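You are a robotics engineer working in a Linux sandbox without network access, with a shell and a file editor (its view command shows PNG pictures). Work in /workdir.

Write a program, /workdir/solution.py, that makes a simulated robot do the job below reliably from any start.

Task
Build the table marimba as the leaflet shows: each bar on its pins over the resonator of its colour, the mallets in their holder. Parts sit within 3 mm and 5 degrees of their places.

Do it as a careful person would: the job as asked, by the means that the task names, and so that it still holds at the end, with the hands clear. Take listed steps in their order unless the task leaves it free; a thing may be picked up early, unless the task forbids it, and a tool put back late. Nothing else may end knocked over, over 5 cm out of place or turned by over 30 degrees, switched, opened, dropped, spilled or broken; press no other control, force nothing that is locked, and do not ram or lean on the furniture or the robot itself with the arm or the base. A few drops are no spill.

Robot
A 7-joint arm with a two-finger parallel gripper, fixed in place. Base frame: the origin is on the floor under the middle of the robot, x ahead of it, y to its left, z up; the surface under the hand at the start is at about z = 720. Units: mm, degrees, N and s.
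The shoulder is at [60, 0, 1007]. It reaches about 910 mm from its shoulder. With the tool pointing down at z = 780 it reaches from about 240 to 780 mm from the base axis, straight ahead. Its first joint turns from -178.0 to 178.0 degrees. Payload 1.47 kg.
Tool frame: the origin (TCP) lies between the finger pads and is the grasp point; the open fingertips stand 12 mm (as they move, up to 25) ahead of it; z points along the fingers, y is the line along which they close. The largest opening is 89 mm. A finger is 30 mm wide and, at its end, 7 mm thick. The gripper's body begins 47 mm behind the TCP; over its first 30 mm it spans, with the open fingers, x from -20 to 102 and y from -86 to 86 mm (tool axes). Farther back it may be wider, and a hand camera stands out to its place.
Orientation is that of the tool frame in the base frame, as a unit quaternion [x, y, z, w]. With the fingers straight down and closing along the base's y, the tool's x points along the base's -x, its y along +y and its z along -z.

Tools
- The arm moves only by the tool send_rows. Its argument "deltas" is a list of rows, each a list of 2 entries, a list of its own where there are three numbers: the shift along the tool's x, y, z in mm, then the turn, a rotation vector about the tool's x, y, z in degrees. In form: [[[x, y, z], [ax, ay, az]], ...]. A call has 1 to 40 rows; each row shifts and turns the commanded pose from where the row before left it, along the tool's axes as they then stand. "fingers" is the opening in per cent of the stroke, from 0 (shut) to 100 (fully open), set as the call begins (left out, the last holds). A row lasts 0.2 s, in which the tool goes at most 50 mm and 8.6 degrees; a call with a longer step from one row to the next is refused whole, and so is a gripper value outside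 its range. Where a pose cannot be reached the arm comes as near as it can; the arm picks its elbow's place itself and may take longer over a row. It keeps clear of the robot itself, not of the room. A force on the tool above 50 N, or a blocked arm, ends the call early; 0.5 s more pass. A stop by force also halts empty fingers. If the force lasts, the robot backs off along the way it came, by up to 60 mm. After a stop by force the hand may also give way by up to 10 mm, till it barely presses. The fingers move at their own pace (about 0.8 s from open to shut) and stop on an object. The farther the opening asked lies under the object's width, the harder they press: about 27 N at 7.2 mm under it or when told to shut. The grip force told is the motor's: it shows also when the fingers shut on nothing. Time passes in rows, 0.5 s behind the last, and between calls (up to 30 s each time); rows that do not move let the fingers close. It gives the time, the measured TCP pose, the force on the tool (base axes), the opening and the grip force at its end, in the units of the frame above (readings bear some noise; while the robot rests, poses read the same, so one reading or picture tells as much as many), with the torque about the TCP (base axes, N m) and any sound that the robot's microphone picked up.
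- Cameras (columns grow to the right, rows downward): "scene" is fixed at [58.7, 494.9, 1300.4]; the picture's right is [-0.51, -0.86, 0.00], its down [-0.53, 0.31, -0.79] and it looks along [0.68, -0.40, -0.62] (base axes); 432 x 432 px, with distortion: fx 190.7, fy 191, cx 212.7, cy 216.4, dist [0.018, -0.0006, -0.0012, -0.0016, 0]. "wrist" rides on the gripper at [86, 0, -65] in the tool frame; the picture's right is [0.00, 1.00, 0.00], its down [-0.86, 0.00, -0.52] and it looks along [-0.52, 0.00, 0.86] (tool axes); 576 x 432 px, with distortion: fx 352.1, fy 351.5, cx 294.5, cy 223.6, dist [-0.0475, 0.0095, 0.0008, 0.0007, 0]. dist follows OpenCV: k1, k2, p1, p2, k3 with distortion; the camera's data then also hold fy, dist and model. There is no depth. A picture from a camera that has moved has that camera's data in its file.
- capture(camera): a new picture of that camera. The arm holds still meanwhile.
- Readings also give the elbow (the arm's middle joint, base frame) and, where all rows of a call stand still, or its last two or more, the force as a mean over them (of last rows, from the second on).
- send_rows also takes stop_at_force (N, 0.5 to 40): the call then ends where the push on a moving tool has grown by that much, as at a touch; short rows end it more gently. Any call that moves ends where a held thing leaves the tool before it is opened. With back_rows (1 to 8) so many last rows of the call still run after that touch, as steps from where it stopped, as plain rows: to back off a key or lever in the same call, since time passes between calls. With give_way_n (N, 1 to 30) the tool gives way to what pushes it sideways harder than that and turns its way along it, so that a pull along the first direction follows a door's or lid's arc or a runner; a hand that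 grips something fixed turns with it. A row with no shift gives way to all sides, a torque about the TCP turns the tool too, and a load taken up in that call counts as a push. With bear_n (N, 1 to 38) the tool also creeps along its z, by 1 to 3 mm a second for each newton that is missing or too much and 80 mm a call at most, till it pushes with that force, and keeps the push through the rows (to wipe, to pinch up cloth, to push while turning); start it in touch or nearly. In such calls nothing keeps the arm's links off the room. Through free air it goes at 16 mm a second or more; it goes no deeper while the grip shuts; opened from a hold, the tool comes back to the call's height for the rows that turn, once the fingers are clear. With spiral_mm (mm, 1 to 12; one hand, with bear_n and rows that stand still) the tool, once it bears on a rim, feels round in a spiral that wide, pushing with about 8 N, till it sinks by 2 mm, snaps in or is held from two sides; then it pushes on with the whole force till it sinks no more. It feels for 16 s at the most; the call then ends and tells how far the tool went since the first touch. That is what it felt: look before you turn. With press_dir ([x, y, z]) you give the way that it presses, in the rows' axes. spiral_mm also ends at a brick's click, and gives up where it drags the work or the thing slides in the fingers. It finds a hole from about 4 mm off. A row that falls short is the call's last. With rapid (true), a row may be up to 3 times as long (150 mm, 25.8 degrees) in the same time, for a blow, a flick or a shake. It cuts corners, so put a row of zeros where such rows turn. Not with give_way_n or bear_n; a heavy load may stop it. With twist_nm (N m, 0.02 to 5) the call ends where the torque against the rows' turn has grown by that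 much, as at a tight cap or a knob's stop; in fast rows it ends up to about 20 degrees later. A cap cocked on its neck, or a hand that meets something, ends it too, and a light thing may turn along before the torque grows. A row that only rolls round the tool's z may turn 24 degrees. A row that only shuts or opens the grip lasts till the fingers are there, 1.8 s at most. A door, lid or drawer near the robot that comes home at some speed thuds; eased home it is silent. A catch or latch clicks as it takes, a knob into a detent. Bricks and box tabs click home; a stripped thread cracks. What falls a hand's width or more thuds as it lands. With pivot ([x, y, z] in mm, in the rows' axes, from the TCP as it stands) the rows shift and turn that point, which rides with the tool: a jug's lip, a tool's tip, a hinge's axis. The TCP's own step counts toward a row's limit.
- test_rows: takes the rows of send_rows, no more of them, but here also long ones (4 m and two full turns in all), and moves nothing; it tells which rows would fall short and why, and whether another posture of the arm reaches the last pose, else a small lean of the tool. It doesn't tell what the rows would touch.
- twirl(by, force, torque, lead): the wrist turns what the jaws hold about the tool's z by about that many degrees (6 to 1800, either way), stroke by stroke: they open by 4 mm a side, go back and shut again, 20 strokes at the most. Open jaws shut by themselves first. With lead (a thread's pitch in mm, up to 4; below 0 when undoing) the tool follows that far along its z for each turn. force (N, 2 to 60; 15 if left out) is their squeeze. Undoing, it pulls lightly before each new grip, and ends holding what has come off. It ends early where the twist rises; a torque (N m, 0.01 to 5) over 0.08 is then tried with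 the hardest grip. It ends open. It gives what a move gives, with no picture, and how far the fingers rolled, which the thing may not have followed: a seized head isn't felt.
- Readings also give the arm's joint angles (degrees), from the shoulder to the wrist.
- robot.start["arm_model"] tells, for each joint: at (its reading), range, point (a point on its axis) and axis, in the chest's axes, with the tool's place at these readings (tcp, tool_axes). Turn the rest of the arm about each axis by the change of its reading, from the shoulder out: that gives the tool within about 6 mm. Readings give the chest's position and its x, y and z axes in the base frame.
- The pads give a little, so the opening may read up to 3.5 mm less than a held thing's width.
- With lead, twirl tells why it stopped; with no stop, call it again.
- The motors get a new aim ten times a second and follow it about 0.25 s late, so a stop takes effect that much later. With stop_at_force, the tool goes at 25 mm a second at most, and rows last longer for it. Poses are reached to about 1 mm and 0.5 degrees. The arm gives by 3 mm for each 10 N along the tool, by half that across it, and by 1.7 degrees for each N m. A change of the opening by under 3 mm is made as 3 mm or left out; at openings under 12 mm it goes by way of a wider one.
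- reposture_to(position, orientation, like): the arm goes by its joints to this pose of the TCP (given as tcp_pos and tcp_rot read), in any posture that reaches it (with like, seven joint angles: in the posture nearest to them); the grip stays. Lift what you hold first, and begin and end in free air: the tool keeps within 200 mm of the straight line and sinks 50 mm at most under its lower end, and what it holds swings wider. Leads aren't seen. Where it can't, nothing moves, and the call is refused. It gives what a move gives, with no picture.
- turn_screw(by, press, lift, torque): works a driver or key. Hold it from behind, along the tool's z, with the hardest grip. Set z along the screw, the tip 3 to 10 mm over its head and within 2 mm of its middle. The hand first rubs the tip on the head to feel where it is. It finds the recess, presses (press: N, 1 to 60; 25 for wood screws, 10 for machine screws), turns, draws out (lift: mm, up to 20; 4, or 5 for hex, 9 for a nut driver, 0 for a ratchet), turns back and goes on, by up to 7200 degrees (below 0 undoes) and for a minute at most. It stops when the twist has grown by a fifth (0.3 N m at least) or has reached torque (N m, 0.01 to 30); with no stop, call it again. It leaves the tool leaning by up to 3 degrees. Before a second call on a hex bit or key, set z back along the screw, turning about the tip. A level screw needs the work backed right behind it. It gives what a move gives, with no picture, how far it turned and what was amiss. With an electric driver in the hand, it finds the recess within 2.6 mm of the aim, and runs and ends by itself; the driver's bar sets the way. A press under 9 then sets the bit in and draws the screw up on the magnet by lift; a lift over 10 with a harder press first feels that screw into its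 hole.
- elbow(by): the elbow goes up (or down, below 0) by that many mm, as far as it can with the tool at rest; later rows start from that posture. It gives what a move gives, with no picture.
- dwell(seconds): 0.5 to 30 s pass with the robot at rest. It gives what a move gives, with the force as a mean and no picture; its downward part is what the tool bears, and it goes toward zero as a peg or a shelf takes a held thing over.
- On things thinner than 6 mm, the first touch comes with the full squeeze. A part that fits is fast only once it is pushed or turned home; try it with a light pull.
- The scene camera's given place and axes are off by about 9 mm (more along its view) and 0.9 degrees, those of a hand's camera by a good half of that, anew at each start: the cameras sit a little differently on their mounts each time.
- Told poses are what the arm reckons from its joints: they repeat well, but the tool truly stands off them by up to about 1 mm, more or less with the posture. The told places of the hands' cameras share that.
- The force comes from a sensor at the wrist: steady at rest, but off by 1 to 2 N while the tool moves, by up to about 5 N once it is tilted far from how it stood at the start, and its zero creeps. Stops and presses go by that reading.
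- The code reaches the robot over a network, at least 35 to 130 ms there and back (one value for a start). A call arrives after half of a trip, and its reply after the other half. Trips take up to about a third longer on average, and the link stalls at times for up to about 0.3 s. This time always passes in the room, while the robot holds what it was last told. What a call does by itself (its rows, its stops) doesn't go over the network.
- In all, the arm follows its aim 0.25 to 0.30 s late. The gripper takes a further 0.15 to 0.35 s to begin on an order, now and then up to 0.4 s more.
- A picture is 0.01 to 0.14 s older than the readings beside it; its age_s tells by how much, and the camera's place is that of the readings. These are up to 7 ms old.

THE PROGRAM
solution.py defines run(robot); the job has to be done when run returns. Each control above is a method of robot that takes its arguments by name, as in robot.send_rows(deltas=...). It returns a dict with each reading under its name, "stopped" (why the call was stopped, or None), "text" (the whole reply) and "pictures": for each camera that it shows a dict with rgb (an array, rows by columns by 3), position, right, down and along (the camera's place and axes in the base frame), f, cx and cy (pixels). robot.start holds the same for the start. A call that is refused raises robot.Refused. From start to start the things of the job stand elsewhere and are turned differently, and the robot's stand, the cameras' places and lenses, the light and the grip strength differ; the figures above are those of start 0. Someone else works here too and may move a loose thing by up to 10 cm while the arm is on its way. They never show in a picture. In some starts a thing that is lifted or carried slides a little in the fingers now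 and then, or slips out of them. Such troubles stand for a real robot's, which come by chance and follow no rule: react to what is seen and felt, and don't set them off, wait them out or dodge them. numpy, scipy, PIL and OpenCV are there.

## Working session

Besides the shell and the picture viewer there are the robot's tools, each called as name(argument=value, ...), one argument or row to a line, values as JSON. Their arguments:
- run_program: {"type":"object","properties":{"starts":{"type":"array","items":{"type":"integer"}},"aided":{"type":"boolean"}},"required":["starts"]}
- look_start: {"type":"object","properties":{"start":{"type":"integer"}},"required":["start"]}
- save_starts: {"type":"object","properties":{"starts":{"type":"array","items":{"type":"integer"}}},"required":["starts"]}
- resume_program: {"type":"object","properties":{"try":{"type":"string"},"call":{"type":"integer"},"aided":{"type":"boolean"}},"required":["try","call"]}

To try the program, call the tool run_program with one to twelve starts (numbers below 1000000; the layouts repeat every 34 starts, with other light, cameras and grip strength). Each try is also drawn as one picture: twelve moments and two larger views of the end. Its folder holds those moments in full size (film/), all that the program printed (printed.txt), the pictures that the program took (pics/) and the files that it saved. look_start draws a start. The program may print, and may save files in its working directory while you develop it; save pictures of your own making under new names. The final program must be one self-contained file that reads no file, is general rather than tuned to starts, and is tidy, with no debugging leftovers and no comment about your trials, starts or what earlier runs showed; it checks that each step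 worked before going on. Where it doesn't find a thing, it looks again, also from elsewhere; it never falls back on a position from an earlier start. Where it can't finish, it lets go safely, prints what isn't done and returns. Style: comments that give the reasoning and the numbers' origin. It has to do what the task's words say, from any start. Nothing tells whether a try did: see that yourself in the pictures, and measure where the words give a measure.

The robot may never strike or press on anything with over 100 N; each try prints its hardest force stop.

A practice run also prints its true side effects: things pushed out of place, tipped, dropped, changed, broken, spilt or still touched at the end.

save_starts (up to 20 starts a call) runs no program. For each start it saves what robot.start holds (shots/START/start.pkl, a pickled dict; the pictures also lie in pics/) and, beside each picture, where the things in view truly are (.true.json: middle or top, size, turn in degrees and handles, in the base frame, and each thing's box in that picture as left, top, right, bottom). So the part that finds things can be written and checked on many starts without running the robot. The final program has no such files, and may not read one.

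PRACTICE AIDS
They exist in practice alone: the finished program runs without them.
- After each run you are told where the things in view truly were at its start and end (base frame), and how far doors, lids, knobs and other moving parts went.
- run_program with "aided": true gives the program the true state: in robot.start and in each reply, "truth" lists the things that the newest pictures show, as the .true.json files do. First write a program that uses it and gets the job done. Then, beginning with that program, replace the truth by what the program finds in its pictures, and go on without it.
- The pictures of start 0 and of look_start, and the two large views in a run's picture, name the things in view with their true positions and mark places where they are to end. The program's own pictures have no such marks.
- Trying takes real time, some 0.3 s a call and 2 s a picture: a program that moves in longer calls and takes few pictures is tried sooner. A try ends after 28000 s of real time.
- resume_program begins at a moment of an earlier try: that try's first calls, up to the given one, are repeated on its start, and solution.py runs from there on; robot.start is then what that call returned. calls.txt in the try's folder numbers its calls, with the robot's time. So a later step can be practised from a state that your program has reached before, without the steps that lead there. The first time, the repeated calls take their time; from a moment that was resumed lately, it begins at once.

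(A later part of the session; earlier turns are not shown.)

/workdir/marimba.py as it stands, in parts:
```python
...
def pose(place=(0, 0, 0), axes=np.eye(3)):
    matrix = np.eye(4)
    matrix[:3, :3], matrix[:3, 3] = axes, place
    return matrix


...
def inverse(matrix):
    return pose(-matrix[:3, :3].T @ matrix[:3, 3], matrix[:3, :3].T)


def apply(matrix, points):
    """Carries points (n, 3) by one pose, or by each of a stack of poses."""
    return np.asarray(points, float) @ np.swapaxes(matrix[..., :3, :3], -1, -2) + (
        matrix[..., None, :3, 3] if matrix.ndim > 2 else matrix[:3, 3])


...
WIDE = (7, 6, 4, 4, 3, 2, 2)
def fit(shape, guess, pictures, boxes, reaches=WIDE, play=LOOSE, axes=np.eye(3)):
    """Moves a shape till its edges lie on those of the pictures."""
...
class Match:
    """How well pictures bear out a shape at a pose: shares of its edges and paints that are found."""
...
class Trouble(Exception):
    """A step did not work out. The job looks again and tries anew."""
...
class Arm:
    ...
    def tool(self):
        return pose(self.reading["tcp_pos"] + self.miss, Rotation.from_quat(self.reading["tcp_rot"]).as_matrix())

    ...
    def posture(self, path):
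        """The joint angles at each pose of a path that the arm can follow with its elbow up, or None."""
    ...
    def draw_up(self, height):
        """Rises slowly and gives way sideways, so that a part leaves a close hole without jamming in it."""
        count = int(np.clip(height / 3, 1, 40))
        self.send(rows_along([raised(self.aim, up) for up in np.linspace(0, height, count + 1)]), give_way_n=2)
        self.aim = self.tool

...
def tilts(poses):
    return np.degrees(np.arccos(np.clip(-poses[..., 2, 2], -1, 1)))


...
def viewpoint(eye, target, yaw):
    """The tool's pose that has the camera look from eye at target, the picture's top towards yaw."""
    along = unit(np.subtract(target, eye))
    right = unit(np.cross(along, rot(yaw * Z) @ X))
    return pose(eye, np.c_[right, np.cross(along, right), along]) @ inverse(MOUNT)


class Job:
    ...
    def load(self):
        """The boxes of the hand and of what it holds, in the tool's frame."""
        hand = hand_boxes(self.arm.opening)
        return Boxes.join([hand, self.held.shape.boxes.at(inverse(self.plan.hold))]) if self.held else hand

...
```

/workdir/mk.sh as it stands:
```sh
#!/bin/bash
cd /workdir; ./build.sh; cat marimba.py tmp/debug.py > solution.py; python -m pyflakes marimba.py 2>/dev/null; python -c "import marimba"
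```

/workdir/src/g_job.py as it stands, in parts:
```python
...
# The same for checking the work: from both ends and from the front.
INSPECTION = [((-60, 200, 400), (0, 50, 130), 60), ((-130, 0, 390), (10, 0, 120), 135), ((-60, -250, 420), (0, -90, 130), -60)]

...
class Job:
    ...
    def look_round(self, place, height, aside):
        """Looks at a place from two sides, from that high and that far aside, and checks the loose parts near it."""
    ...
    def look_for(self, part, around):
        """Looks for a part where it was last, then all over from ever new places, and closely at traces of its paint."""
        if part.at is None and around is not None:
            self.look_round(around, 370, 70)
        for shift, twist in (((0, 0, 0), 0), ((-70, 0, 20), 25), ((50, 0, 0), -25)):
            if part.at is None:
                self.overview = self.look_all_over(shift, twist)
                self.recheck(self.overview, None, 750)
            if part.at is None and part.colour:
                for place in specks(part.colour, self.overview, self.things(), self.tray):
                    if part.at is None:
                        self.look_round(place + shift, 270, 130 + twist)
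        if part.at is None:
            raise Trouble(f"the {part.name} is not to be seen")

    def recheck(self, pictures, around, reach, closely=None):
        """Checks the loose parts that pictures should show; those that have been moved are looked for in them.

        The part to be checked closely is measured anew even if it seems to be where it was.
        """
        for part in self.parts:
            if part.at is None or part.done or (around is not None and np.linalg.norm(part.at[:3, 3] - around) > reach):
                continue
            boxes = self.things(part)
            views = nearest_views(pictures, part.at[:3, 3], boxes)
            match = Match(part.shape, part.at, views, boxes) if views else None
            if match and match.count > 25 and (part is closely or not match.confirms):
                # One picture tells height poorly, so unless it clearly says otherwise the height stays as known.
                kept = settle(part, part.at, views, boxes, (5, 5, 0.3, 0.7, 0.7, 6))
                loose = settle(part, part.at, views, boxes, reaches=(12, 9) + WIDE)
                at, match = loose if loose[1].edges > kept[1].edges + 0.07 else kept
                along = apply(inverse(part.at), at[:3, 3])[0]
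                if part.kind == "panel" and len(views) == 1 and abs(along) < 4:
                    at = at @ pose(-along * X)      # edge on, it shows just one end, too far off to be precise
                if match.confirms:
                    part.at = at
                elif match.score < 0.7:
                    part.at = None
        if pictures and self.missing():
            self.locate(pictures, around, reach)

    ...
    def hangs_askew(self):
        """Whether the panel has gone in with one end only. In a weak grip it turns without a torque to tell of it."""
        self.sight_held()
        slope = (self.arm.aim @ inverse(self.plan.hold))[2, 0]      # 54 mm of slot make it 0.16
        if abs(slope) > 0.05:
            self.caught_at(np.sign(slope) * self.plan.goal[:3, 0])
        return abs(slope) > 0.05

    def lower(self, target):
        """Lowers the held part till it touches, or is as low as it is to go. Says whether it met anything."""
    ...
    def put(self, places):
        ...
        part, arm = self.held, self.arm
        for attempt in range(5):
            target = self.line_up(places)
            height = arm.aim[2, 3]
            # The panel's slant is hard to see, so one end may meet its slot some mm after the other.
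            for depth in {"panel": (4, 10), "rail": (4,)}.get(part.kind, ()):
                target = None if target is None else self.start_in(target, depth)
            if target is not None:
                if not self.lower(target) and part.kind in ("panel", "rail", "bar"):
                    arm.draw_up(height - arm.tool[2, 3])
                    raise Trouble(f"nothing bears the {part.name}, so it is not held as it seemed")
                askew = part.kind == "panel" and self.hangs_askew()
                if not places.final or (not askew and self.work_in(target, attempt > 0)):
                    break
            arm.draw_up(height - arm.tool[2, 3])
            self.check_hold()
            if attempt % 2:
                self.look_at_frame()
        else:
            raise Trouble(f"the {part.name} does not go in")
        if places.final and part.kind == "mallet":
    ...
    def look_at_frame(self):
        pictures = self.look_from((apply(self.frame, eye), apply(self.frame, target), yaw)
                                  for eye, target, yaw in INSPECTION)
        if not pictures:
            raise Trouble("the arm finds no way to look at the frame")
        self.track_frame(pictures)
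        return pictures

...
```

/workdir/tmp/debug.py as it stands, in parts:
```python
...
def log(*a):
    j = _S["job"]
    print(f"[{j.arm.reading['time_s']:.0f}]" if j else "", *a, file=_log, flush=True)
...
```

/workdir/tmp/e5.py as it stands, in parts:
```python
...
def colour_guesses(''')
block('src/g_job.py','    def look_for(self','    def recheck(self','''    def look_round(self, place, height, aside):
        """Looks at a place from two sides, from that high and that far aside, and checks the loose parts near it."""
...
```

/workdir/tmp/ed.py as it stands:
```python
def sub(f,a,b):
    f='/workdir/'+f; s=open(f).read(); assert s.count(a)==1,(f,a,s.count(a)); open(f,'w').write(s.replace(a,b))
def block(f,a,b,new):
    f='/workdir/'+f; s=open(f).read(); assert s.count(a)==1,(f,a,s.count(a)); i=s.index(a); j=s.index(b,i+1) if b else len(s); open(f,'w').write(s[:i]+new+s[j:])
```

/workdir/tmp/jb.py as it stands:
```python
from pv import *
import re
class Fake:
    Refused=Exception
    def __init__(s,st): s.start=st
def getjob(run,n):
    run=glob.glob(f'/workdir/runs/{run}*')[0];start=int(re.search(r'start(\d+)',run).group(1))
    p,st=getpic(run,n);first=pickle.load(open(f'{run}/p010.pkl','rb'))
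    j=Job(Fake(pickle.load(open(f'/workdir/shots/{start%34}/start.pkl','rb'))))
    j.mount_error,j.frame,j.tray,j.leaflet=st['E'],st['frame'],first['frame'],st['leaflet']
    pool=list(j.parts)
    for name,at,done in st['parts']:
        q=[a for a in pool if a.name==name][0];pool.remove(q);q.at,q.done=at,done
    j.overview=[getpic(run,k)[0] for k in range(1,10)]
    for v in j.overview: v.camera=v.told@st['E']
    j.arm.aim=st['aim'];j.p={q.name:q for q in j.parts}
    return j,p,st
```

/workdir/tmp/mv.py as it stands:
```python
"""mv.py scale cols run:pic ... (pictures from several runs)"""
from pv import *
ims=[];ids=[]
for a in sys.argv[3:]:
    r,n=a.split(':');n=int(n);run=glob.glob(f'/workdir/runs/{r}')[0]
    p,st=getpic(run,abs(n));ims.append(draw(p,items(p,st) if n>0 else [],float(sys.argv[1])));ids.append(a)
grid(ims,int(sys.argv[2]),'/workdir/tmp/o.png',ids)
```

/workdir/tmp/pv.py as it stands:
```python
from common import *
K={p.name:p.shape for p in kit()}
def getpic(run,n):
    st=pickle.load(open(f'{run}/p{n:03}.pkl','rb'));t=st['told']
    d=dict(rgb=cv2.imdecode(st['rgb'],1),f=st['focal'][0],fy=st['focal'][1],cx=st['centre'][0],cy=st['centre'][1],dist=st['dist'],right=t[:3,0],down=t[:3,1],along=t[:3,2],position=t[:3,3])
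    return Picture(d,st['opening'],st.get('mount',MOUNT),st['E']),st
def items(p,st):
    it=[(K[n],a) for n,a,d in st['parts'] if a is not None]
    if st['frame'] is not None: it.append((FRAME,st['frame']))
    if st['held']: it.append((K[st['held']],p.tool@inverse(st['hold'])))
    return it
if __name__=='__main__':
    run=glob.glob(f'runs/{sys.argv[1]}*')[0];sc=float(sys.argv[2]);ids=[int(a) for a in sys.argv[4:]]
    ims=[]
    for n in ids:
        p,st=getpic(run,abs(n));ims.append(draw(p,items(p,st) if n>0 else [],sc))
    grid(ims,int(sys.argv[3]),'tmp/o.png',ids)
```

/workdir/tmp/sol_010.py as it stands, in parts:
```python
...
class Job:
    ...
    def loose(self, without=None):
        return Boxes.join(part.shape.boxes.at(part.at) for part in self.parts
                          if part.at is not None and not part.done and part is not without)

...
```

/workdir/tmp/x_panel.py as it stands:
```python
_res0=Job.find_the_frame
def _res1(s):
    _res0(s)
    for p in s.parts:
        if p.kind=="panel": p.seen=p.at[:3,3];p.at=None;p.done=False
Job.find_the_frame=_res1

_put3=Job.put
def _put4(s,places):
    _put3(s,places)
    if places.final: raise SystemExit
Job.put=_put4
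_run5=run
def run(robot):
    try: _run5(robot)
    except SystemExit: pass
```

```bash
cd /workdir && python - <<'E'
import glob,re,collections
ok=collections.defaultdict(list);bad=collections.defaultdict(list)
for f in sorted(glob.glob('runs/0[23]*/log.txt')):
    r=f.split('/')[1]
    for l in open(f):
        m=re.search(r'pic \d+ lag .* q \[(.*)\]',l)
        if m:
            q=[float(x) for x in m.group(1).split()]
            if q[1]<-40: ok[r].append((q[1],q[3],q[0]))
        m=re.search(r'swing 0 False None \[(.*?)\]',l)
        if m:
            q=[float(x) for x in m.group(1).split()];bad[r].append((q[1],q[3],q[0]))
print('ok');[print(r,sorted(v)[:4]) for r,v in ok.items()]
print('bad');[print(r,len(v),sorted(set(v))[-4:]) for r,v in bad.items()]
E
```

```text
ok
022_start10 [(-42.0, 150.0, -5.0)]
022_start13 [(-45.0, 152.0, -6.0), (-44.0, 151.0, -7.0), (-44.0, 152.0, -7.0)]
022_start14 [(-44.0, 151.0, 12.0)]
022_start22 [(-56.0, 157.0, -8.0)]
022_start24 [(-45.0, 152.0, -18.0), (-45.0, 152.0, -17.0)]
022_start28 [(-41.0, 149.0, 13.0)]
022_start31 [(-52.0, 155.0, -19.0)]
022_start33 [(-45.0, 152.0, -6.0), (-44.0, 152.0, -7.0), (-44.0, 152.0, -7.0), (-44.0, 152.0, -7.0)]
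022_start6 [(-98.0, 168.0, -16.0), (-98.0, 168.0, -16.0), (-98.0, 168.0, -16.0), (-71.0, 161.0, -12.0)]
024_start10 [(-44.0, 151.0, -7.0)]
025_start13 [(-45.0, 152.0, -7.0)]
025_start33 [(-45.0, 152.0, -6.0)]
025_start36 [(-46.0, 153.0, 4.0)]
025_start41 [(-42.0, 147.0, 29.0)]
025_start43 [(-44.0, 152.0, 3.0)]
025_start46 [(-45.0, 152.0, -7.0)]
025_start50 [(-44.0, 150.0, 18.0), (-44.0, 150.0, 18.0), (-44.0, 150.0, 19.0), (-44.0, 150.0, 19.0)]
025_start6 [(-47.0, 151.0, 57.0), (-45.0, 150.0, 19.0), (-45.0, 150.0, 19.0), (-45.0, 151.0, 19.0)]
026_start37 [(-48.0, 151.0, 21.0)]
026_start39 [(-42.0, 150.0, 13.0)]
026_start48 [(-43.0, 150.0, 13.0)]
026_start51 [(-43.0, 151.0, 2.0)]
026_start57 [(-47.0, 153.0, 3.0)]
026_start61 [(-42.0, 145.0, -28.0)]
026_start63 [(-42.0, 150.0, -8.0)]
028_start61 [(-42.0, 145.0, -27.0)]
030_start61 [(-43.0, 146.0, -27.0)]
033_start44 [(-44.0, 152.0, -6.0)]
033_start52 [(-42.0, 150.0, -18.0)]
033_start55 [(-47.0, 149.0, -20.0), (-43.0, 146.0, -23.0), (-43.0, 146.0, -23.0), (-43.0, 146.0, -23.0)]
033_start59 [(-44.0, 151.0, 3.0)]
033_start64 [(-45.0, 152.0, 4.0)]
033_start66 [(-43.0, 150.0, 12.0)]
033_start91 [(-44.0, 151.0, 2.0)]
033_start95 [(-41.0, 145.0, -27.0)]
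bad
025_start35 12 [(-44.0, 140.0, -26.0), (-44.0, 146.0, -25.0), (-44.0, 146.0, -24.0), (-43.0, 139.0, -26.0)]
025_start50 4 [(-43.0, 146.0, -39.0), (-42.0, 154.0, -38.0)]
025_start53 6 [(-46.0, 142.0, -27.0), (-46.0, 150.0, -26.0), (-44.0, 140.0, -27.0), (-44.0, 146.0, -26.0)]
025_start6 4 [(-43.0, 146.0, -39.0), (-42.0, 154.0, -38.0)]
026_start45 12 [(-46.0, 142.0, -26.0), (-46.0, 150.0, -25.0), (-45.0, 140.0, -26.0), (-44.0, 146.0, -25.0)]
028_start61 1 [(-43.0, 145.0, -28.0)]
030_start61 1 [(-43.0, 145.0, -28.0)]
031_start45 12 [(-44.0, 146.0, -25.0), (-40.0, 148.0, -23.0), (-38.0, 126.0, -32.0), (-38.0, 137.0, -26.0)]
033_start49 10 [(-43.0, 140.0, -27.0), (-43.0, 145.0, -26.0), (-41.0, 149.0, -33.0), (-39.0, 138.0, -36.0)]
033_start79 6 [(-46.0, 142.0, -28.0), (-46.0, 149.0, -27.0), (-44.0, 140.0, -28.0), (-44.0, 146.0, -26.0)]
033_start91 1 [(62.0, 29.0, 42.0)]
034_start49 6 [(-46.0, 149.0, -25.0), (-45.0, 140.0, -26.0), (-44.0, 146.0, -25.0), (-43.0, 139.0, -26.0)]
```

```bash
cd /workdir/tmp && export OMP_NUM_THREADS=1 OPENBLAS_NUM_THREADS=1 && cat > e1.py <<'E'
from ed import *
sub('src/g_job.py','''                if not self.lower(target) and part.kind in ("panel", "rail", "bar"):
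                    arm.draw_up(height - arm.tool[2, 3])
                    raise Trouble(f"nothing bears the {part.name}, so it is not held as it seemed")
                askew = part.kind == "panel" and self.hangs_askew()
''','''                borne = self.lower(target)
                askew = part.kind == "panel" and self.hangs_askew()
                if not (borne or askew) and part.kind in ("panel", "rail", "bar"):
                    arm.draw_up(height - arm.tool[2, 3])
                    raise Trouble(f"nothing bears the {part.name}, so it is not held as it seemed")
''')
sub('src/g_job.py','((-70, 0, 20), 25)','((-45, 0, 25), 25)')
E
python e1.py && cd .. && python tmp/res.py 033_start49 37 tmp/x_panel.py
```

```text
033_start49 call 192
```

resume_program(
  try="033_start49",
  call=192,
)

```text
start 49: the program ran to its end; ended at 490 s after 100 calls; force stops 0; side effects: none; picture: runs/035_start49/film.png
truly, at the start (base frame, mm): red resonator middle [540.0, 260.0, 781.0], turned -90.0 degrees; red marimba bar middle [393.0, -350.0, 742.0], turned -90.0 degrees; orange resonator middle [611.0, -297.0, 777.0], turned -179.0 degrees; orange marimba bar middle [416.0, 178.0, 741.0], turned -89.0 degrees; yellow resonator middle [539.0, 416.0, 764.0], turned -92.0 degrees; yellow marimba bar middle [393.0, 315.0, 742.0], turned -90.0 degrees; green resonator middle [469.0, -412.0, 769.0], turned 162.0 degrees; green marimba bar middle [393.0, -295.0, 742.0], turned -90.0 degrees; teal resonator middle [584.0, 193.0, 765.0], turned 33.0 degrees; teal marimba bar middle [376.0, 420.0, 733.0], turned -144.0 degrees; blue resonator middle [616.0, -355.0, 761.0], turned -161.0 degrees; blue marimba bar middle [345.0, -410.0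, 742.0], turned 82.0 degrees; purple resonator middle [605.0, 353.0, 757.0], turned 133.0 degrees; purple marimba bar middle [332.0, 261.0, 740.0], turned 101.0 degrees; inlaid front panel middle [401.0, -40.0, 753.0], turned -90.0 degrees; pin rail middle [357.0, -40.0, 745.0], turned -90.0 degrees
truly, at the end (base frame, mm): red resonator middle [524.0, 100.0, 805.0], turned 0.0 degrees; red marimba bar middle [393.0, -350.0, 742.0], turned -90.0 degrees; orange resonator middle [525.0, 54.0, 809.0], turned -90.0 degrees; orange marimba bar middle [416.0, 177.0, 740.0], turned -90.0 degrees; yellow resonator middle [525.0, 10.0, 813.0], turned -90.0 degrees; yellow marimba bar middle [393.0, 315.0, 742.0], turned -90.0 degrees; green resonator middle [525.0, -35.0, 817.0], turned -90.0 degrees; green marimba bar middle [393.0, -295.0, 742.0], turned -90.0 degrees; teal resonator middle [525.0, -80.0, 821.0], turned 0.0 degrees; teal marimba bar middle [376.0, 420.0, 733.0], turned -144.0 degrees; blue marimba bar middle [345.0, -410.0, 742.0], turned 82.0 degrees; purple marimba bar middle [332.0, 261.0, 740.0], turned 102.0 degrees; inlaid front panel middle [458.0, -35.0, 830.0], turned 90.0 degrees; pin rail middle [357.0, -40.0, 745.0], turned -90.0 degrees; marimba mallet middle [540.0, -465.0, 808.0], turned -90.0 degrees; pin rail middle [315.0, -40.0, 745.0], turned -90.0 degrees
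```

```bash
cd /workdir && cut -c1-150 runs/035_start49/log.txt | grep -v REFUSED | head -70
```

```text
[332]   pic 1 lag [-0.14 -0.83 -0.23 -0.02 -0.06 -0.18] q [  3. -30.   2. 140. -23.  63.  94.]
[337]   pic 2 lag [ 0.29 -0.13  0.04 -0.16  0.24 -0.19] q [-14. -30.  -0. 139.  23.  64. -96.]
[337]   located; missing []
[337] PANEL [456. -34. 815.] cost 0.9 w6/20 tilt 8/10 drop 0 final True hold [-4.35  0.   24.65]
[347]   pic 3 lag [ 0.13 -0.13  0.24 -0.11  0.02  0.02] q [ -2.  -7.   2. 133.  -9.  57.  97.]
[347] PANEL [457. -43. 815.] cost 0.9 w6/20 tilt 9/10 drop 0 final True hold [-4.35  0.   24.65]
[348]   pic 4 lag [ 0.03 -0.24  0.52  0.31 -0.03 -0.17] q [ -2.  -7.   2. 133.  -9.  57.  96.]
[348] PANEL [457. -47. 802.] cost 1.2 w6/20 tilt 6/10 drop 0 final True hold [-5.39  0.   30.56]
[349]   pic 5 lag [-0.29  0.07  0.02 -0.44 -0.15 -0.04] q [ -3.  -7.   0. 134.  -7.  55.  92.]
[349]   approach: moved [-0.34 -0.15 -0.12  0.06 -0.   -0.02]
[362]   took: width 5.9 22.0 F [0.0, 0.4, -0.8]
[366]   pic 6 lag [ 0.02  0.24 -0.06 -0.16  0.04  0.2 ] q [-11.  -8.   0. 134.  12.  56.  72.]
[366]   held: change [-0.11 -0.69 -4.94 -0.41  3.7  -0.43] edges 0.88 paint 1.00 n 28
[373]   pic 7 lag [ 0.12 -0.41  0.39 -0.14 -0.19 -0.07] q [  3.  -8.  -0. 136. -17.  54. -77.]
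[373]   held: change [0.03 0.03 0.11 0.01 0.   0.03] edges 0.88 paint 1.00 n 28
[375]   start_in 4 0 [0. 0. 0. 0. 0. 0.] W [ 0.1   0.2  -0.1  -0.1   0.    0.02]
[378]   RUBBED 10 2 [ 1.5 -0.   0.   0.   0.   0. ] W [ 0.    0.5   0.   -0.16  0.03 -0.01]
[383]   lowered [-0.33  0.43 -2.94 -0.03 -0.07 -0.12] F [-0.4, -0.1, 1.1] T [-0.23, -0.02, -0.03]
[383]   pic 8 lag [-0.55  0.32  0.79 -0.16 -0.06 -0.12] q [  2.  -0.  -1. 140. -21.  43. -72.]
[383]   held: change [ -3.    -0.01   1.19  -0.01 -14.23   0.  ] edges 0.83 paint 1.00 n 20
[392]   pic 9 lag [-0.13 -0.62 -0.   -0.03  0.23  0.17] q [ -4.  -9.  -0. 136.   0.  54. -95.]
[392]   held: change [-0.44 -0.03 -2.36 -0.01 -2.32 -0.04] edges 0.77 paint 0.79 n 18
[395]   start_in 4 0 [0. 0. 0. 0. 0. 0.] W [-0.5   0.   -0.8   0.03 -0.07  0.01]
[400]   RUBBED 10 5 [1.5 1.5 0.  0.  0.  0. ] W [-0.4   0.4  -0.7  -0.04 -0.07  0.01]
[405]   lowered [-0.36 -0.31 -3.19 -0.5  -0.06 -0.  ] F [-0.5, 0.2, 0.8] T [-0.28, -0.02, -0.05]
[405]   pic 10 lag [-0.34 -0.35  0.92 -0.5  -0.04  0.02] q [ -4.  -1.  -1. 141.   3.  41. -97.]
[405]   held: change [-2.05  0.    0.14 -0.01 -9.75  0.04] edges 0.83 paint 0.85 n 20
[414]   pic 11 lag [ 0.18  0.29 -0.4   0.11 -0.15 -0.03] q [ 16. -33.  -0. 144. -12.  43. -40.]
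[417]   pic 12 lag [ 0.33 -0.01 -0.3   0.01  0.09  0.02] q [ -20.  -12.   -2.  121.   24.   76. -165.]
[422]   pic 13 lag [ 0.47 -0.18  0.28 -0.08 -0.14  0.15] q [-33. -23.  -1. 131.  20.  50.  19.]
[427]   pic 14 lag [-0.45  0.08 -0.36 -0.09  0.07 -0.1 ] q [  -6.   -7.   -4.  135.   14.   56. -108.]
[427]   held: change [-0.32 -0.06  1.44 -0.   -0.   -0.04] edges 0.83 paint 0.75 n 20
[429]   start_in 4 0 [0. 0. 0. 0. 0. 0.] W [-0.5  -0.2  -0.4   0.05 -0.08  0.  ]
[430]   start_in 10 0 [0. 0. 0. 0. 0. 0.] W [-0.5   0.3  -0.3  -0.02 -0.07  0.  ]
[435]   lowered [-0.54 -0.57 -4.36 -0.43  0.02 -0.04] F [-0.4, -0.4, 0.7] T [-0.17, -0.07, 0.03]
[435]   pic 15 lag [-0.63 -0.48 -0.33 -0.49  0.04 -0.02] q [  -6.    0.   -4.  139.   17.   44. -112.]
[435]   held: change [ -3.9   -0.2    0.22  -0.15 -13.48   0.11] edges 0.85 paint 0.80 n 22
[444]   pic 16 lag [-0.14  0.44 -0.19  0.04  0.02 -0.08] q [ -17.   -4.    0.  131.   27.   64. -122.]
[444]   held: change [ 0.19 -0.04 -0.39 -0.02 -0.    0.03] edges 0.85 paint 0.86 n 22
[447]   start_in 4 0 [0. 0. 0. 0. 0. 0.] W [-0.9   0.4  -1.3   0.02 -0.14 -0.07]
[448]   start_in 10 0 [0. 0. 0. 0. 0. 0.] W [-1.1   0.2  -1.2   0.03 -0.14 -0.06]
[452]   lowered [ 0.58 -0.72 -2.49 -0.28 -0.05 -0.24] F [-0.9, -0.3, 0.2] T [-0.15, -0.09, -0.07]
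[452]   pic 17 lag [ 0.33 -0.56  1.41 -0.43 -0.02 -0.2 ] q [ -17.    4.    0.  135.   31.   54. -127.]
[452]   held: change [ -3.78   0.14  -0.19   0.11 -10.61  -0.05] edges 0.86 paint 1.00 n 24
[463]   pic 18 lag [ 0.36  0.19 -0.16 -0.12 -0.08  0.19] q [ 16. -33.  -0. 144. -12.  43. -40.]
[467]   pic 19 lag [-0.28 -0.15 -0.17  0.07  0.12 -0.29] q [ -20.  -12.   -2.  121.   24.   76. -165.]
[472]   pic 20 lag [ 0.03  0.28 -0.07 -0.12 -0.02  0.23] q [-33. -23.  -1. 132.  20.  50.  19.]
[478]   pic 21 lag [-0.01 -0.12 -0.13  0.07  0.04 -0.07] q [ -21.    1.   -2.  128.   35.   71. -130.]
[478]   held: change [ 1.18  0.   -1.6  -0.    0.    0.  ] edges 0.86 paint 0.98 n 24
[481]   start_in 4 0 [0. 0. 0. 0. 0. 0.] W [-1.3   0.   -1.    0.07 -0.16 -0.1 ]
[482]   start_in 10 0 [0. 0. 0. 0. 0. 0.] W [-1.5  -0.1  -1.3   0.1  -0.18 -0.12]
[486]   lowered [-0.39 -0.77 -2.99  0.4   0.03 -0.1 ] F [-1.1, -0.1, 1.3] T [0.25, -0.17, -0.14]
[486]   pic 22 lag [-0.43 -0.73  1.01  0.31  0.03 -0.11] q [ -20.    8.   -1.  131.   39.   62. -137.]
[486]   held: change [-0.36  0.05  0.49  0.04  0.   -0.05] edges 0.87 paint 0.92 n 26
[490]   pic 23 lag [-1.2  -0.46  0.25 -0.16 -0.09 -0.17] q [ -21.    0.   -2.  129.   35.   71. -130.]
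[490]   sits panel 1 edges 0.93 n 56 [-0.37 -0.01 -0.   -0.   -0.   -0.1 ]
```

```bash
cd /workdir/tmp && export OMP_NUM_THREADS=1 OPENBLAS_NUM_THREADS=1 && cat > e1.py <<'E'
from ed import *
sub('src/g_job.py','((-130, 0, 390), (10, 0, 120), 135), ((-60, -250','((-195, 0, 360), (-25, 0, 110), 0), ((-60, -250')
sub('src/g_job.py','''                at, match = loose if loose[1].edges > kept[1].edges + 0.07 else kept
                along = apply(inverse(part.at), at[:3, 3])[0]
                if part.kind == "panel" and len(views) == 1 and abs(along) < 4:
                    at = at @ pose(-along * X)      # edge on, it shows just one end, too far off to be precise
''','''                at, match = loose if loose[1].edges > kept[1].edges + 0.07 else kept
                if part.kind == "panel" and len(views) == 1:        # edge on, it tells nothing of a shift in its plane
                    at = fit(part.shape, part.at, views, boxes, WIDE, (0.02, 5, 0.02, 0.7, 0.01, 3), part.at[:3, :3])
                    match = Match(part.shape, at, views, boxes)
''')
sub('src/g_job.py','''        if part.at is None and around is not None:
            self.look_round(around, 370, 70)
''','''        if part.at is None and part.kind == "panel":        # from straight above it would be seen edge on
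            self.recheck(self.look_at_frame(), self.frame[:3, 3], 250)
        if part.at is None and around is not None:
            self.look_round(around, 370, 70)
''')
E
python e1.py && cd .. && cat > tmp/x_panel.py <<'E'
_res0=Job.find_the_frame
def _res1(s):
    _res0(s)
    for p in s.parts:
        if p.kind=="panel": p.seen=p.at[:3,3];p.at=None;p.done=False
Job.find_the_frame=_res1
_ap=Job.approach
def _ap2(s,part):
    if part.kind=="rail": raise SystemExit
    return _ap(s,part)
Job.approach=_ap2
_run5=run
def run(robot):
    try: _run5(robot)
    except SystemExit: pass
E
python tmp/res.py 033_start49 37 tmp/x_panel.py
```

```text
033_start49 call 192
```

resume_program(
  try="033_start49",
  call=192,
)

```text
start 49: the program ran to its end; ended at 416 s after 79 calls; force stops 0; side effects: none; picture: runs/036_start49/film.png
truly, at the start (base frame, mm): red resonator middle [540.0, 260.0, 781.0], turned -90.0 degrees; red marimba bar middle [393.0, -350.0, 742.0], turned -90.0 degrees; orange resonator middle [611.0, -297.0, 777.0], turned -179.0 degrees; orange marimba bar middle [416.0, 178.0, 741.0], turned -89.0 degrees; yellow resonator middle [539.0, 416.0, 764.0], turned -92.0 degrees; yellow marimba bar middle [393.0, 315.0, 742.0], turned -90.0 degrees; green resonator middle [469.0, -412.0, 769.0], turned 162.0 degrees; green marimba bar middle [393.0, -295.0, 742.0], turned -90.0 degrees; teal resonator middle [584.0, 193.0, 765.0], turned 33.0 degrees; teal marimba bar middle [376.0, 420.0, 733.0], turned -144.0 degrees; blue resonator middle [616.0, -355.0, 761.0], turned -161.0 degrees; blue marimba bar middle [345.0, -410.0, 742.0], turned 82.0 degrees; purple resonator middle [605.0, 353.0, 757.0], turned 133.0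 degrees; purple marimba bar middle [332.0, 261.0, 740.0], turned 101.0 degrees; inlaid front panel middle [401.0, -40.0, 753.0], turned -90.0 degrees; pin rail middle [357.0, -40.0, 745.0], turned -90.0 degrees
truly, at the end (base frame, mm): red resonator middle [524.0, 100.0, 805.0], turned 0.0 degrees; red marimba bar middle [393.0, -350.0, 742.0], turned -90.0 degrees; orange resonator middle [525.0, 54.0, 809.0], turned -90.0 degrees; orange marimba bar middle [416.0, 178.0, 740.0], turned -89.0 degrees; yellow resonator middle [525.0, 10.0, 813.0], turned -90.0 degrees; yellow marimba bar middle [393.0, 315.0, 742.0], turned -90.0 degrees; green resonator middle [525.0, -35.0, 817.0], turned -90.0 degrees; green marimba bar middle [393.0, -295.0, 742.0], turned -90.0 degrees; teal resonator middle [525.0, -80.0, 821.0], turned 0.0 degrees; teal marimba bar middle [376.0, 420.0, 733.0], turned -144.0 degrees; blue resonator middle [525.0, -125.0, 825.0], turned -180.0 degrees; blue marimba bar middle [345.0, -410.0, 742.0], turned 82.0 degrees; purple resonator middle [525.0, -170.0, 829.0], turned 0.0 degrees; purple marimba bar middle [332.0, 261.0, 740.0], turned 102.0 degrees; inlaid front panel middle [459.0, -35.0, 820.0], turned -90.0 degrees; pin rail middle [357.0, -40.0, 745.0], turned -90.0 degrees
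```

```bash
cd /workdir && cut -c1-150 runs/036_start49/log.txt | grep -v REFUSED | head -70; python tmp/mv.py 1 3 036_start49:1 036_start49:2 036_start49:3
```

```text
[330]   pic 1 lag [ 0.03  0.29  0.08 -0.04 -0.06  0.15] q [ 16. -33.  -0. 144. -12.  43. -40.]
[330]   ! travel there is no free way
[330]   ! travel there is no free way
[330]   ! travel there is no free way
[332]   swing 1 True None [-15. -39.  -0. 154.  24.  54. -94.] [-16. -39.   1. 154.  25.  55. -95.]
[332]   swing 0 False None [ -30.  -42.    0.  159.   43.   60. -122.] [-16. -39.   1. 154.  25.  55. -95.]
[332]   swing 1 False None [ -45.  -44.    0.  164.   61.   66. -149.] [-16. -39.   1. 154.  25.  55. -95.]
[332]   swing 2 False None [ -45.  -44.    0.  164.   61.   66. -149.] [-16. -39.   1. 154.  25.  55. -95.]
[336]   swing 1 True None [ -36.  -27.   -1.  127.   30.   73. -135.] [ -34.  -28.   -3.  127.   30.   72. -134.]
[337]   swing 0 True None [ -39.  -36.   -2.  146.   45.   69. -141.] [ -37.  -36.   -4.  146.   44.   68. -141.]
[337]   swing 0 False None [ -45.  -44.    0.  164.   61.   66. -149.] [ -37.  -36.   -4.  146.   44.   68. -141.]
[337]   swing 1 False None [ -45.  -44.    0.  164.   61.   66. -149.] [ -37.  -36.   -4.  146.   44.   68. -141.]
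[337]   swing 2 False None [ -45.  -44.    0.  164.   61.   66. -149.] [ -37.  -36.   -4.  146.   44.   68. -141.]
[338]   swing 1 True None [ -41.  -41.   -2.  154.   52.   68. -143.] [ -39.  -42.   -3.  154.   51.   67. -142.]
[338]   swing 0 False None [ -43.  -44.   -2.  158.   55.   68. -144.] [ -39.  -42.   -3.  154.   51.   67. -142.]
[338]   swing 1 False None [ -46.  -46.    0.  162.   60.   69. -145.] [ -39.  -42.   -3.  154.   51.   67. -142.]
[338]   swing 2 False None [ -46.  -46.    0.  162.   60.   69. -145.] [ -39.  -42.   -3.  154.   51.   67. -142.]
[342]   swing 1 True None [ -44.  -28.   -0.  126.   30.   74. -144.] [ -46.  -28.    1.  126.   30.   75. -144.]
[343]   swing 0 True None [ -46.  -37.    1.  144.   45.   72. -145.] [ -45.  -37.    0.  144.   44.   71. -144.]
[343]   swing 0 False None [ -46.  -46.    0.  162.   60.   69. -145.] [ -45.  -37.    0.  144.   44.   71. -144.]
[343]   swing 1 False None [ -46.  -46.    0.  162.   60.   69. -145.] [ -45.  -37.    0.  144.   44.   71. -144.]
[343]   swing 2 False None [ -46.  -46.    0.  162.   60.   69. -145.] [ -45.  -37.    0.  144.   44.   71. -144.]
[347]   pic 2 lag [-0.19 -0.33 -0.14 -0.05 -0.12 -0.16] q [ -24.  -48.  -18.  166.   50.   54. -141.]
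[351]   pic 3 lag [ 0.09 -0.55  0.05 -0.13 -0.14  0.1 ] q [-33. -22.  -0. 131.  20.  50.  19.]
[351]   located; missing []
[351] PANEL [459. -38. 804.] cost 1.0 w6/20 tilt 8/10 drop 0 final True hold [-5.39  0.   30.56]
[360]   pic 4 lag [ 0.12 -0.07 -0.07  0.01  0.14 -0.05] q [ -1. -11.   1. 140. -10.  50.  96.]
[360]   approach: moved [-0.21  0.   -0.01  0.01 -0.05 -0.13]
[373]   took: width 5.9 22.1 F [0.2, 0.2, -0.9]
[377]   pic 5 lag [-0.17  0.12  0.07 -0.02  0.07 -0.02] q [-10.  -8.  -0. 134.  12.  56.  73.]
[377]   held: change [-0.16  0.41 -0.93  0.05  0.   -0.06] edges 0.85 paint 1.00 n 23
[380]   start_in 4 0 [0. 0. 0. 0. 0. 0.] W [-0.4   0.2  -0.5  -0.01 -0.05  0.  ]
[381]   start_in 10 0 [0. 0. 0. 0. 0. 0.] W [-0.2   0.4  -1.   -0.03 -0.04  0.01]
[386]   lowered [ 0.16  0.34  0.04  0.04 -0.03 -0.03] F [-0.7, -0.2, -0.2] T [0.11, -0.09, -0.06]
[386]   pic 6 lag [ 0.18  0.32  0.17  0.11 -0.04 -0.01] q [-10.  -1.  -0. 139.  14.  45.  70.]
[386]   held: change [ 0.36  0.19  2.06  0.02 -0.   -0.04] edges 0.87 paint 1.00 n 27
[389]   pic 7 lag [-0.39  0.58 -0.03  0.1  -0.11 -0.04] q [-10.  -8.  -0. 134.  12.  57.  73.]
[389]   sits panel 1 edges 0.94 n 64 [ 0.23  0.03 -0.    0.    0.    0.03]
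[394]   pic 8 lag [ 0.18 -0.21  0.5  -0.13  0.12  0.07] q [ 16. -33.  -0. 144. -12.  43. -40.]
[394]   ! travel there is no free way
[394]   ! travel there is no free way
[394]   ! travel there is no free way
[397]   swing 1 True None [-15. -39.  -0. 154.  24.  55. -95.] [-16. -39.   1. 154.  25.  55. -95.]
[397]   swing 0 False None [ -30.  -42.    0.  159.   43.   60. -122.] [-16. -39.   1. 154.  25.  55. -95.]
[397]   swing 1 False None [ -45.  -44.    0.  164.   61.   66. -149.] [-16. -39.   1. 154.  25.  55. -95.]
[397]   swing 2 False None [ -45.  -44.    0.  164.   61.   66. -149.] [-16. -39.   1. 154.  25.  55. -95.]
[400]   swing 1 True None [ -36.  -27.   -1.  127.   30.   73. -135.] [ -33.  -28.   -4.  127.   29.   72. -134.]
[402]   swing 0 True None [ -39.  -36.   -2.  146.   45.   69. -141.] [ -37.  -36.   -4.  146.   44.   68. -141.]
[402]   swing 0 False None [ -45.  -44.    0.  164.   61.   66. -149.] [ -37.  -36.   -4.  146.   44.   68. -141.]
[402]   swing 1 False None [ -45.  -44.    0.  164.   61.   66. -149.] [ -37.  -36.   -4.  146.   44.   68. -141.]
[402]   swing 2 False None [ -45.  -44.    0.  164.   61.   66. -149.] [ -37.  -36.   -4.  146.   44.   68. -141.]
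[403]   swing 1 True None [ -41.  -41.   -2.  154.   52.   68. -143.] [ -40.  -42.   -3.  154.   51.   67. -142.]
[403]   swing 0 False None [ -43.  -44.   -2.  158.   55.   68. -144.] [ -40.  -42.   -3.  154.   51.   67. -142.]
[403]   swing 1 False None [ -46.  -46.    0.  162.   59.   69. -145.] [ -40.  -42.   -3.  154.   51.   67. -142.]
[403]   swing 2 False None [ -46.  -46.    0.  162.   59.   69. -145.] [ -40.  -42.   -3.  154.   51.   67. -142.]
[406]   swing 1 True None [ -44.  -28.   -0.  126.   30.   75. -145.] [ -46.  -28.    1.  126.   30.   75. -144.]
[408]   swing 0 True None [ -46.  -37.    0.  144.   45.   72. -145.] [ -45.  -37.    0.  144.   44.   72. -144.]
[408]   swing 0 False None [ -46.  -46.    0.  162.   59.   69. -145.] [ -45.  -37.    0.  144.   44.   72. -144.]
[408]   swing 1 False None [ -46.  -46.    0.  162.   59.   69. -145.] [ -45.  -37.    0.  144.   44.   72. -144.]
[408]   swing 2 False None [ -46.  -46.    0.  162.   59.   69. -145.] [ -45.  -37.    0.  144.   44.   72. -144.]
[412]   pic 9 lag [-0.33  0.1  -0.16 -0.14 -0.01 -0.22] q [ -24.  -48.  -18.  166.   50.   54. -140.]
[416]   pic 10 lag [ 0.12 -0.09  0.12  0.06 -0.1   0.06] q [-34. -22.  -0. 131.  20.  50.  19.]
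[416]   sits panel 3 edges 0.98 n 157 [ 0.15 -0.04 -0.05 -0.02 -0.04  0.03]
```

View /workdir/tmp/o.png

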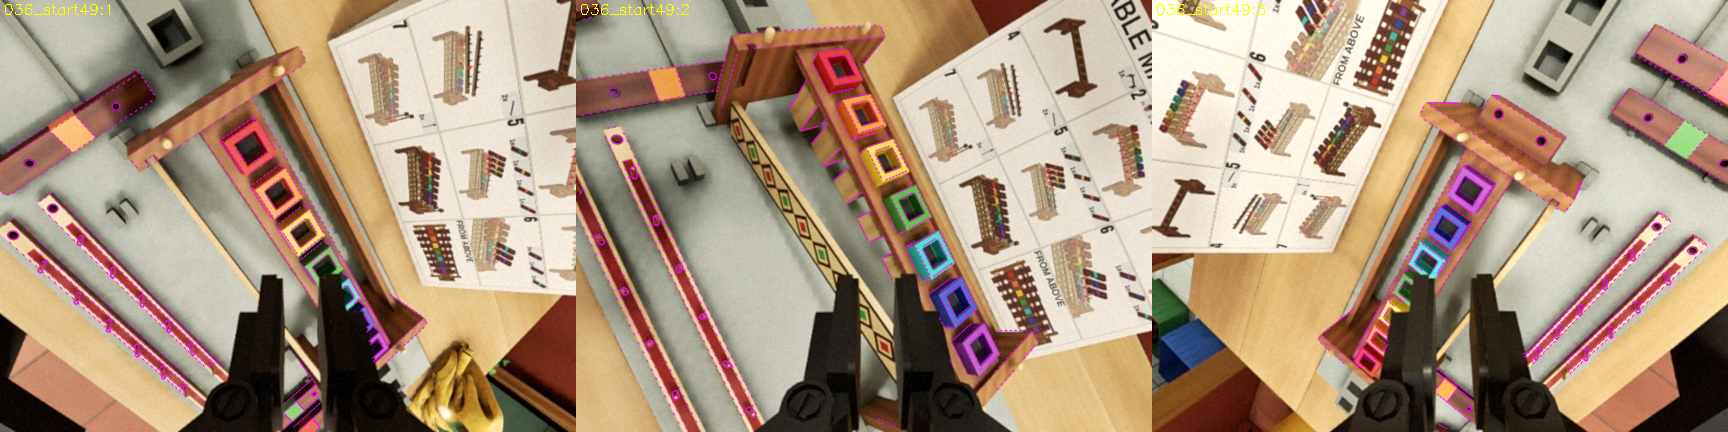

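```bash
cd /workdir/tmp && export OMP_NUM_THREADS=1 OPENBLAS_NUM_THREADS=1 && cat > t49.py <<'E'
from jb import *
import json
j,p,st=getjob('033_start49',37)
print(j.arm.limits.T)
fr=[]
for s in range(34):
    t=json.load(open(glob.glob(f'/workdir/shots/{s}/pics/*scene.true.json')[0]))
    t=t if isinstance(t,list) else t.get('things',t)
    q=[a for a in t if 'panel' in a['name']]
    if q: fr.append(np.array(q[0].get('middle'))[:2]+(124,5))
fr=np.array(fr);print(fr.min(0),fr.max(0))
for eye,tg,yaw in (((-130,0,390),(10,0,120),135),((-195,0,360),(-25,0,110),135),((-195,0,360),(-25,0,110),150),((-195,0,360),(-25,0,110),180),((-210,0,340),(-25,0,110),180),((-180,0,360),(-25,0,110),140)):
    out=[]
    for f in ((fr[:,0].min(),0),(fr[:,0].min(),100),(fr[:,0].min(),-100),(fr[:,0].max(),0),(fr[:,0].max(),130),(fr[:,0].max(),-130)):
        F=pose((*f,720));v=viewpoint(apply(F,eye),apply(F,tg),yaw);q=j.arm.posture([v])
        out.append(None if q is None else q[0][[1,3,6]].round().astype(int).tolist())
    print(eye,yaw,round(float(tilts(v))),out)
E
python t49.py
```

```text
[[-171.  -48. -171.   27. -171.   18. -171.]
 [ 171.  114.  171.  172.  171.  174.  171.]]Traceback (most recent call last):
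  File "/workdir/tmp/t49.py", line 10, in <module>
    if q: fr.append(np.array(q[0].get('middle'))[:2]+(124,5))
                    ~~~~~~~~~~~~~~~~~~~~~~~~~~~~^^^^
IndexError: too many indices for array: array is 0-dimensional, but 1 were indexed
```

```bash
cd /workdir/tmp && export OMP_NUM_THREADS=1 OPENBLAS_NUM_THREADS=1 && grep -h "\] frame" ../runs/0[23]*/log.txt | sed 's/.*frame \[//; s/\].*//' | awk '{if(min==""||$1<min)min=$1; if($1>max)max=$1; if(mn==""||$2<mn)mn=$2; if($2>mx)mx=$2} END{print min,max,mn,mx}'; cat > t49.py <<'E'
from jb import *
j,p,st=getjob('033_start49',37)
for eye,tg,yaw in (((-130,0,390),(10,0,120),135),((-195,0,360),(-25,0,110),135),((-195,0,360),(-25,0,110),150),((-180,0,360),(-25,0,110),140),((-180,30,360),(-25,0,110),135),((-180,-30,360),(-25,0,110),135),((-180,0,380),(-25,0,110),125)):
    out=[]
    for f in ((470,0),(470,100),(470,-100),(600,0),(600,130),(600,-130)):
        F=pose((*f,720));v=viewpoint(apply(F,eye),apply(F,tg),yaw);q=j.arm.posture([v])
        out.append(None if q is None else q[0][[1,3,6]].round().astype(int).tolist())
    print(eye,yaw,round(float(tilts(v))),out)
E
python t49.py
```

```text
474.69 625.38 -87.05 114.1
(-130, 0, 390) 135 23 [[-25, 132, -163], [-29, 137, -148], [-20, 124, -167], [-1, 109, -159], [-4, 114, -145], [9, 96, -171]]
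(-195, 0, 360) 135 27 [None, None, [-35, 136, 158], [-15, 129, -166], [-19, 134, -148], None]
(-195, 0, 360) 150 19 [None, [-43, 148, -154], [-29, 137, 169], [-13, 125, -171], [-14, 128, -152], None]
(-180, 0, 360) 140 23 [[-36, 144, -170], [-41, 149, -151], [-31, 133, 160], [-10, 124, -166], [-13, 128, -149], None]
(-180, 30, 360) 135 20 [[-41, 147, -158], [-43, 150, -137], [-39, 137, 165], [-14, 128, -155], [-15, 129, -137], [-7, 118, -168]]
(-180, -30, 360) 135 31 [[-38, 139, 165], [-39, 149, -162], [-17, 130, 170], [-9, 123, -169], [-13, 129, -158], None]
(-180, 0, 380) 125 29 [[-38, 144, -164], [-45, 151, -145], [-31, 132, 168], [-13, 125, -159], [-17, 131, -142], [-2, 112, -171]]
```

```bash
cd /workdir/tmp && export OMP_NUM_THREADS=1 OPENBLAS_NUM_THREADS=1 && cat > e1.py <<'E'
from ed import *
sub('src/g_job.py','((-195, 0, 360), (-25, 0, 110), 0)','((-175, 0, 370), (-15, 0, 110), 135)')
E
python e1.py && cd .. && ./mk.sh
```

```text
(no output)
```

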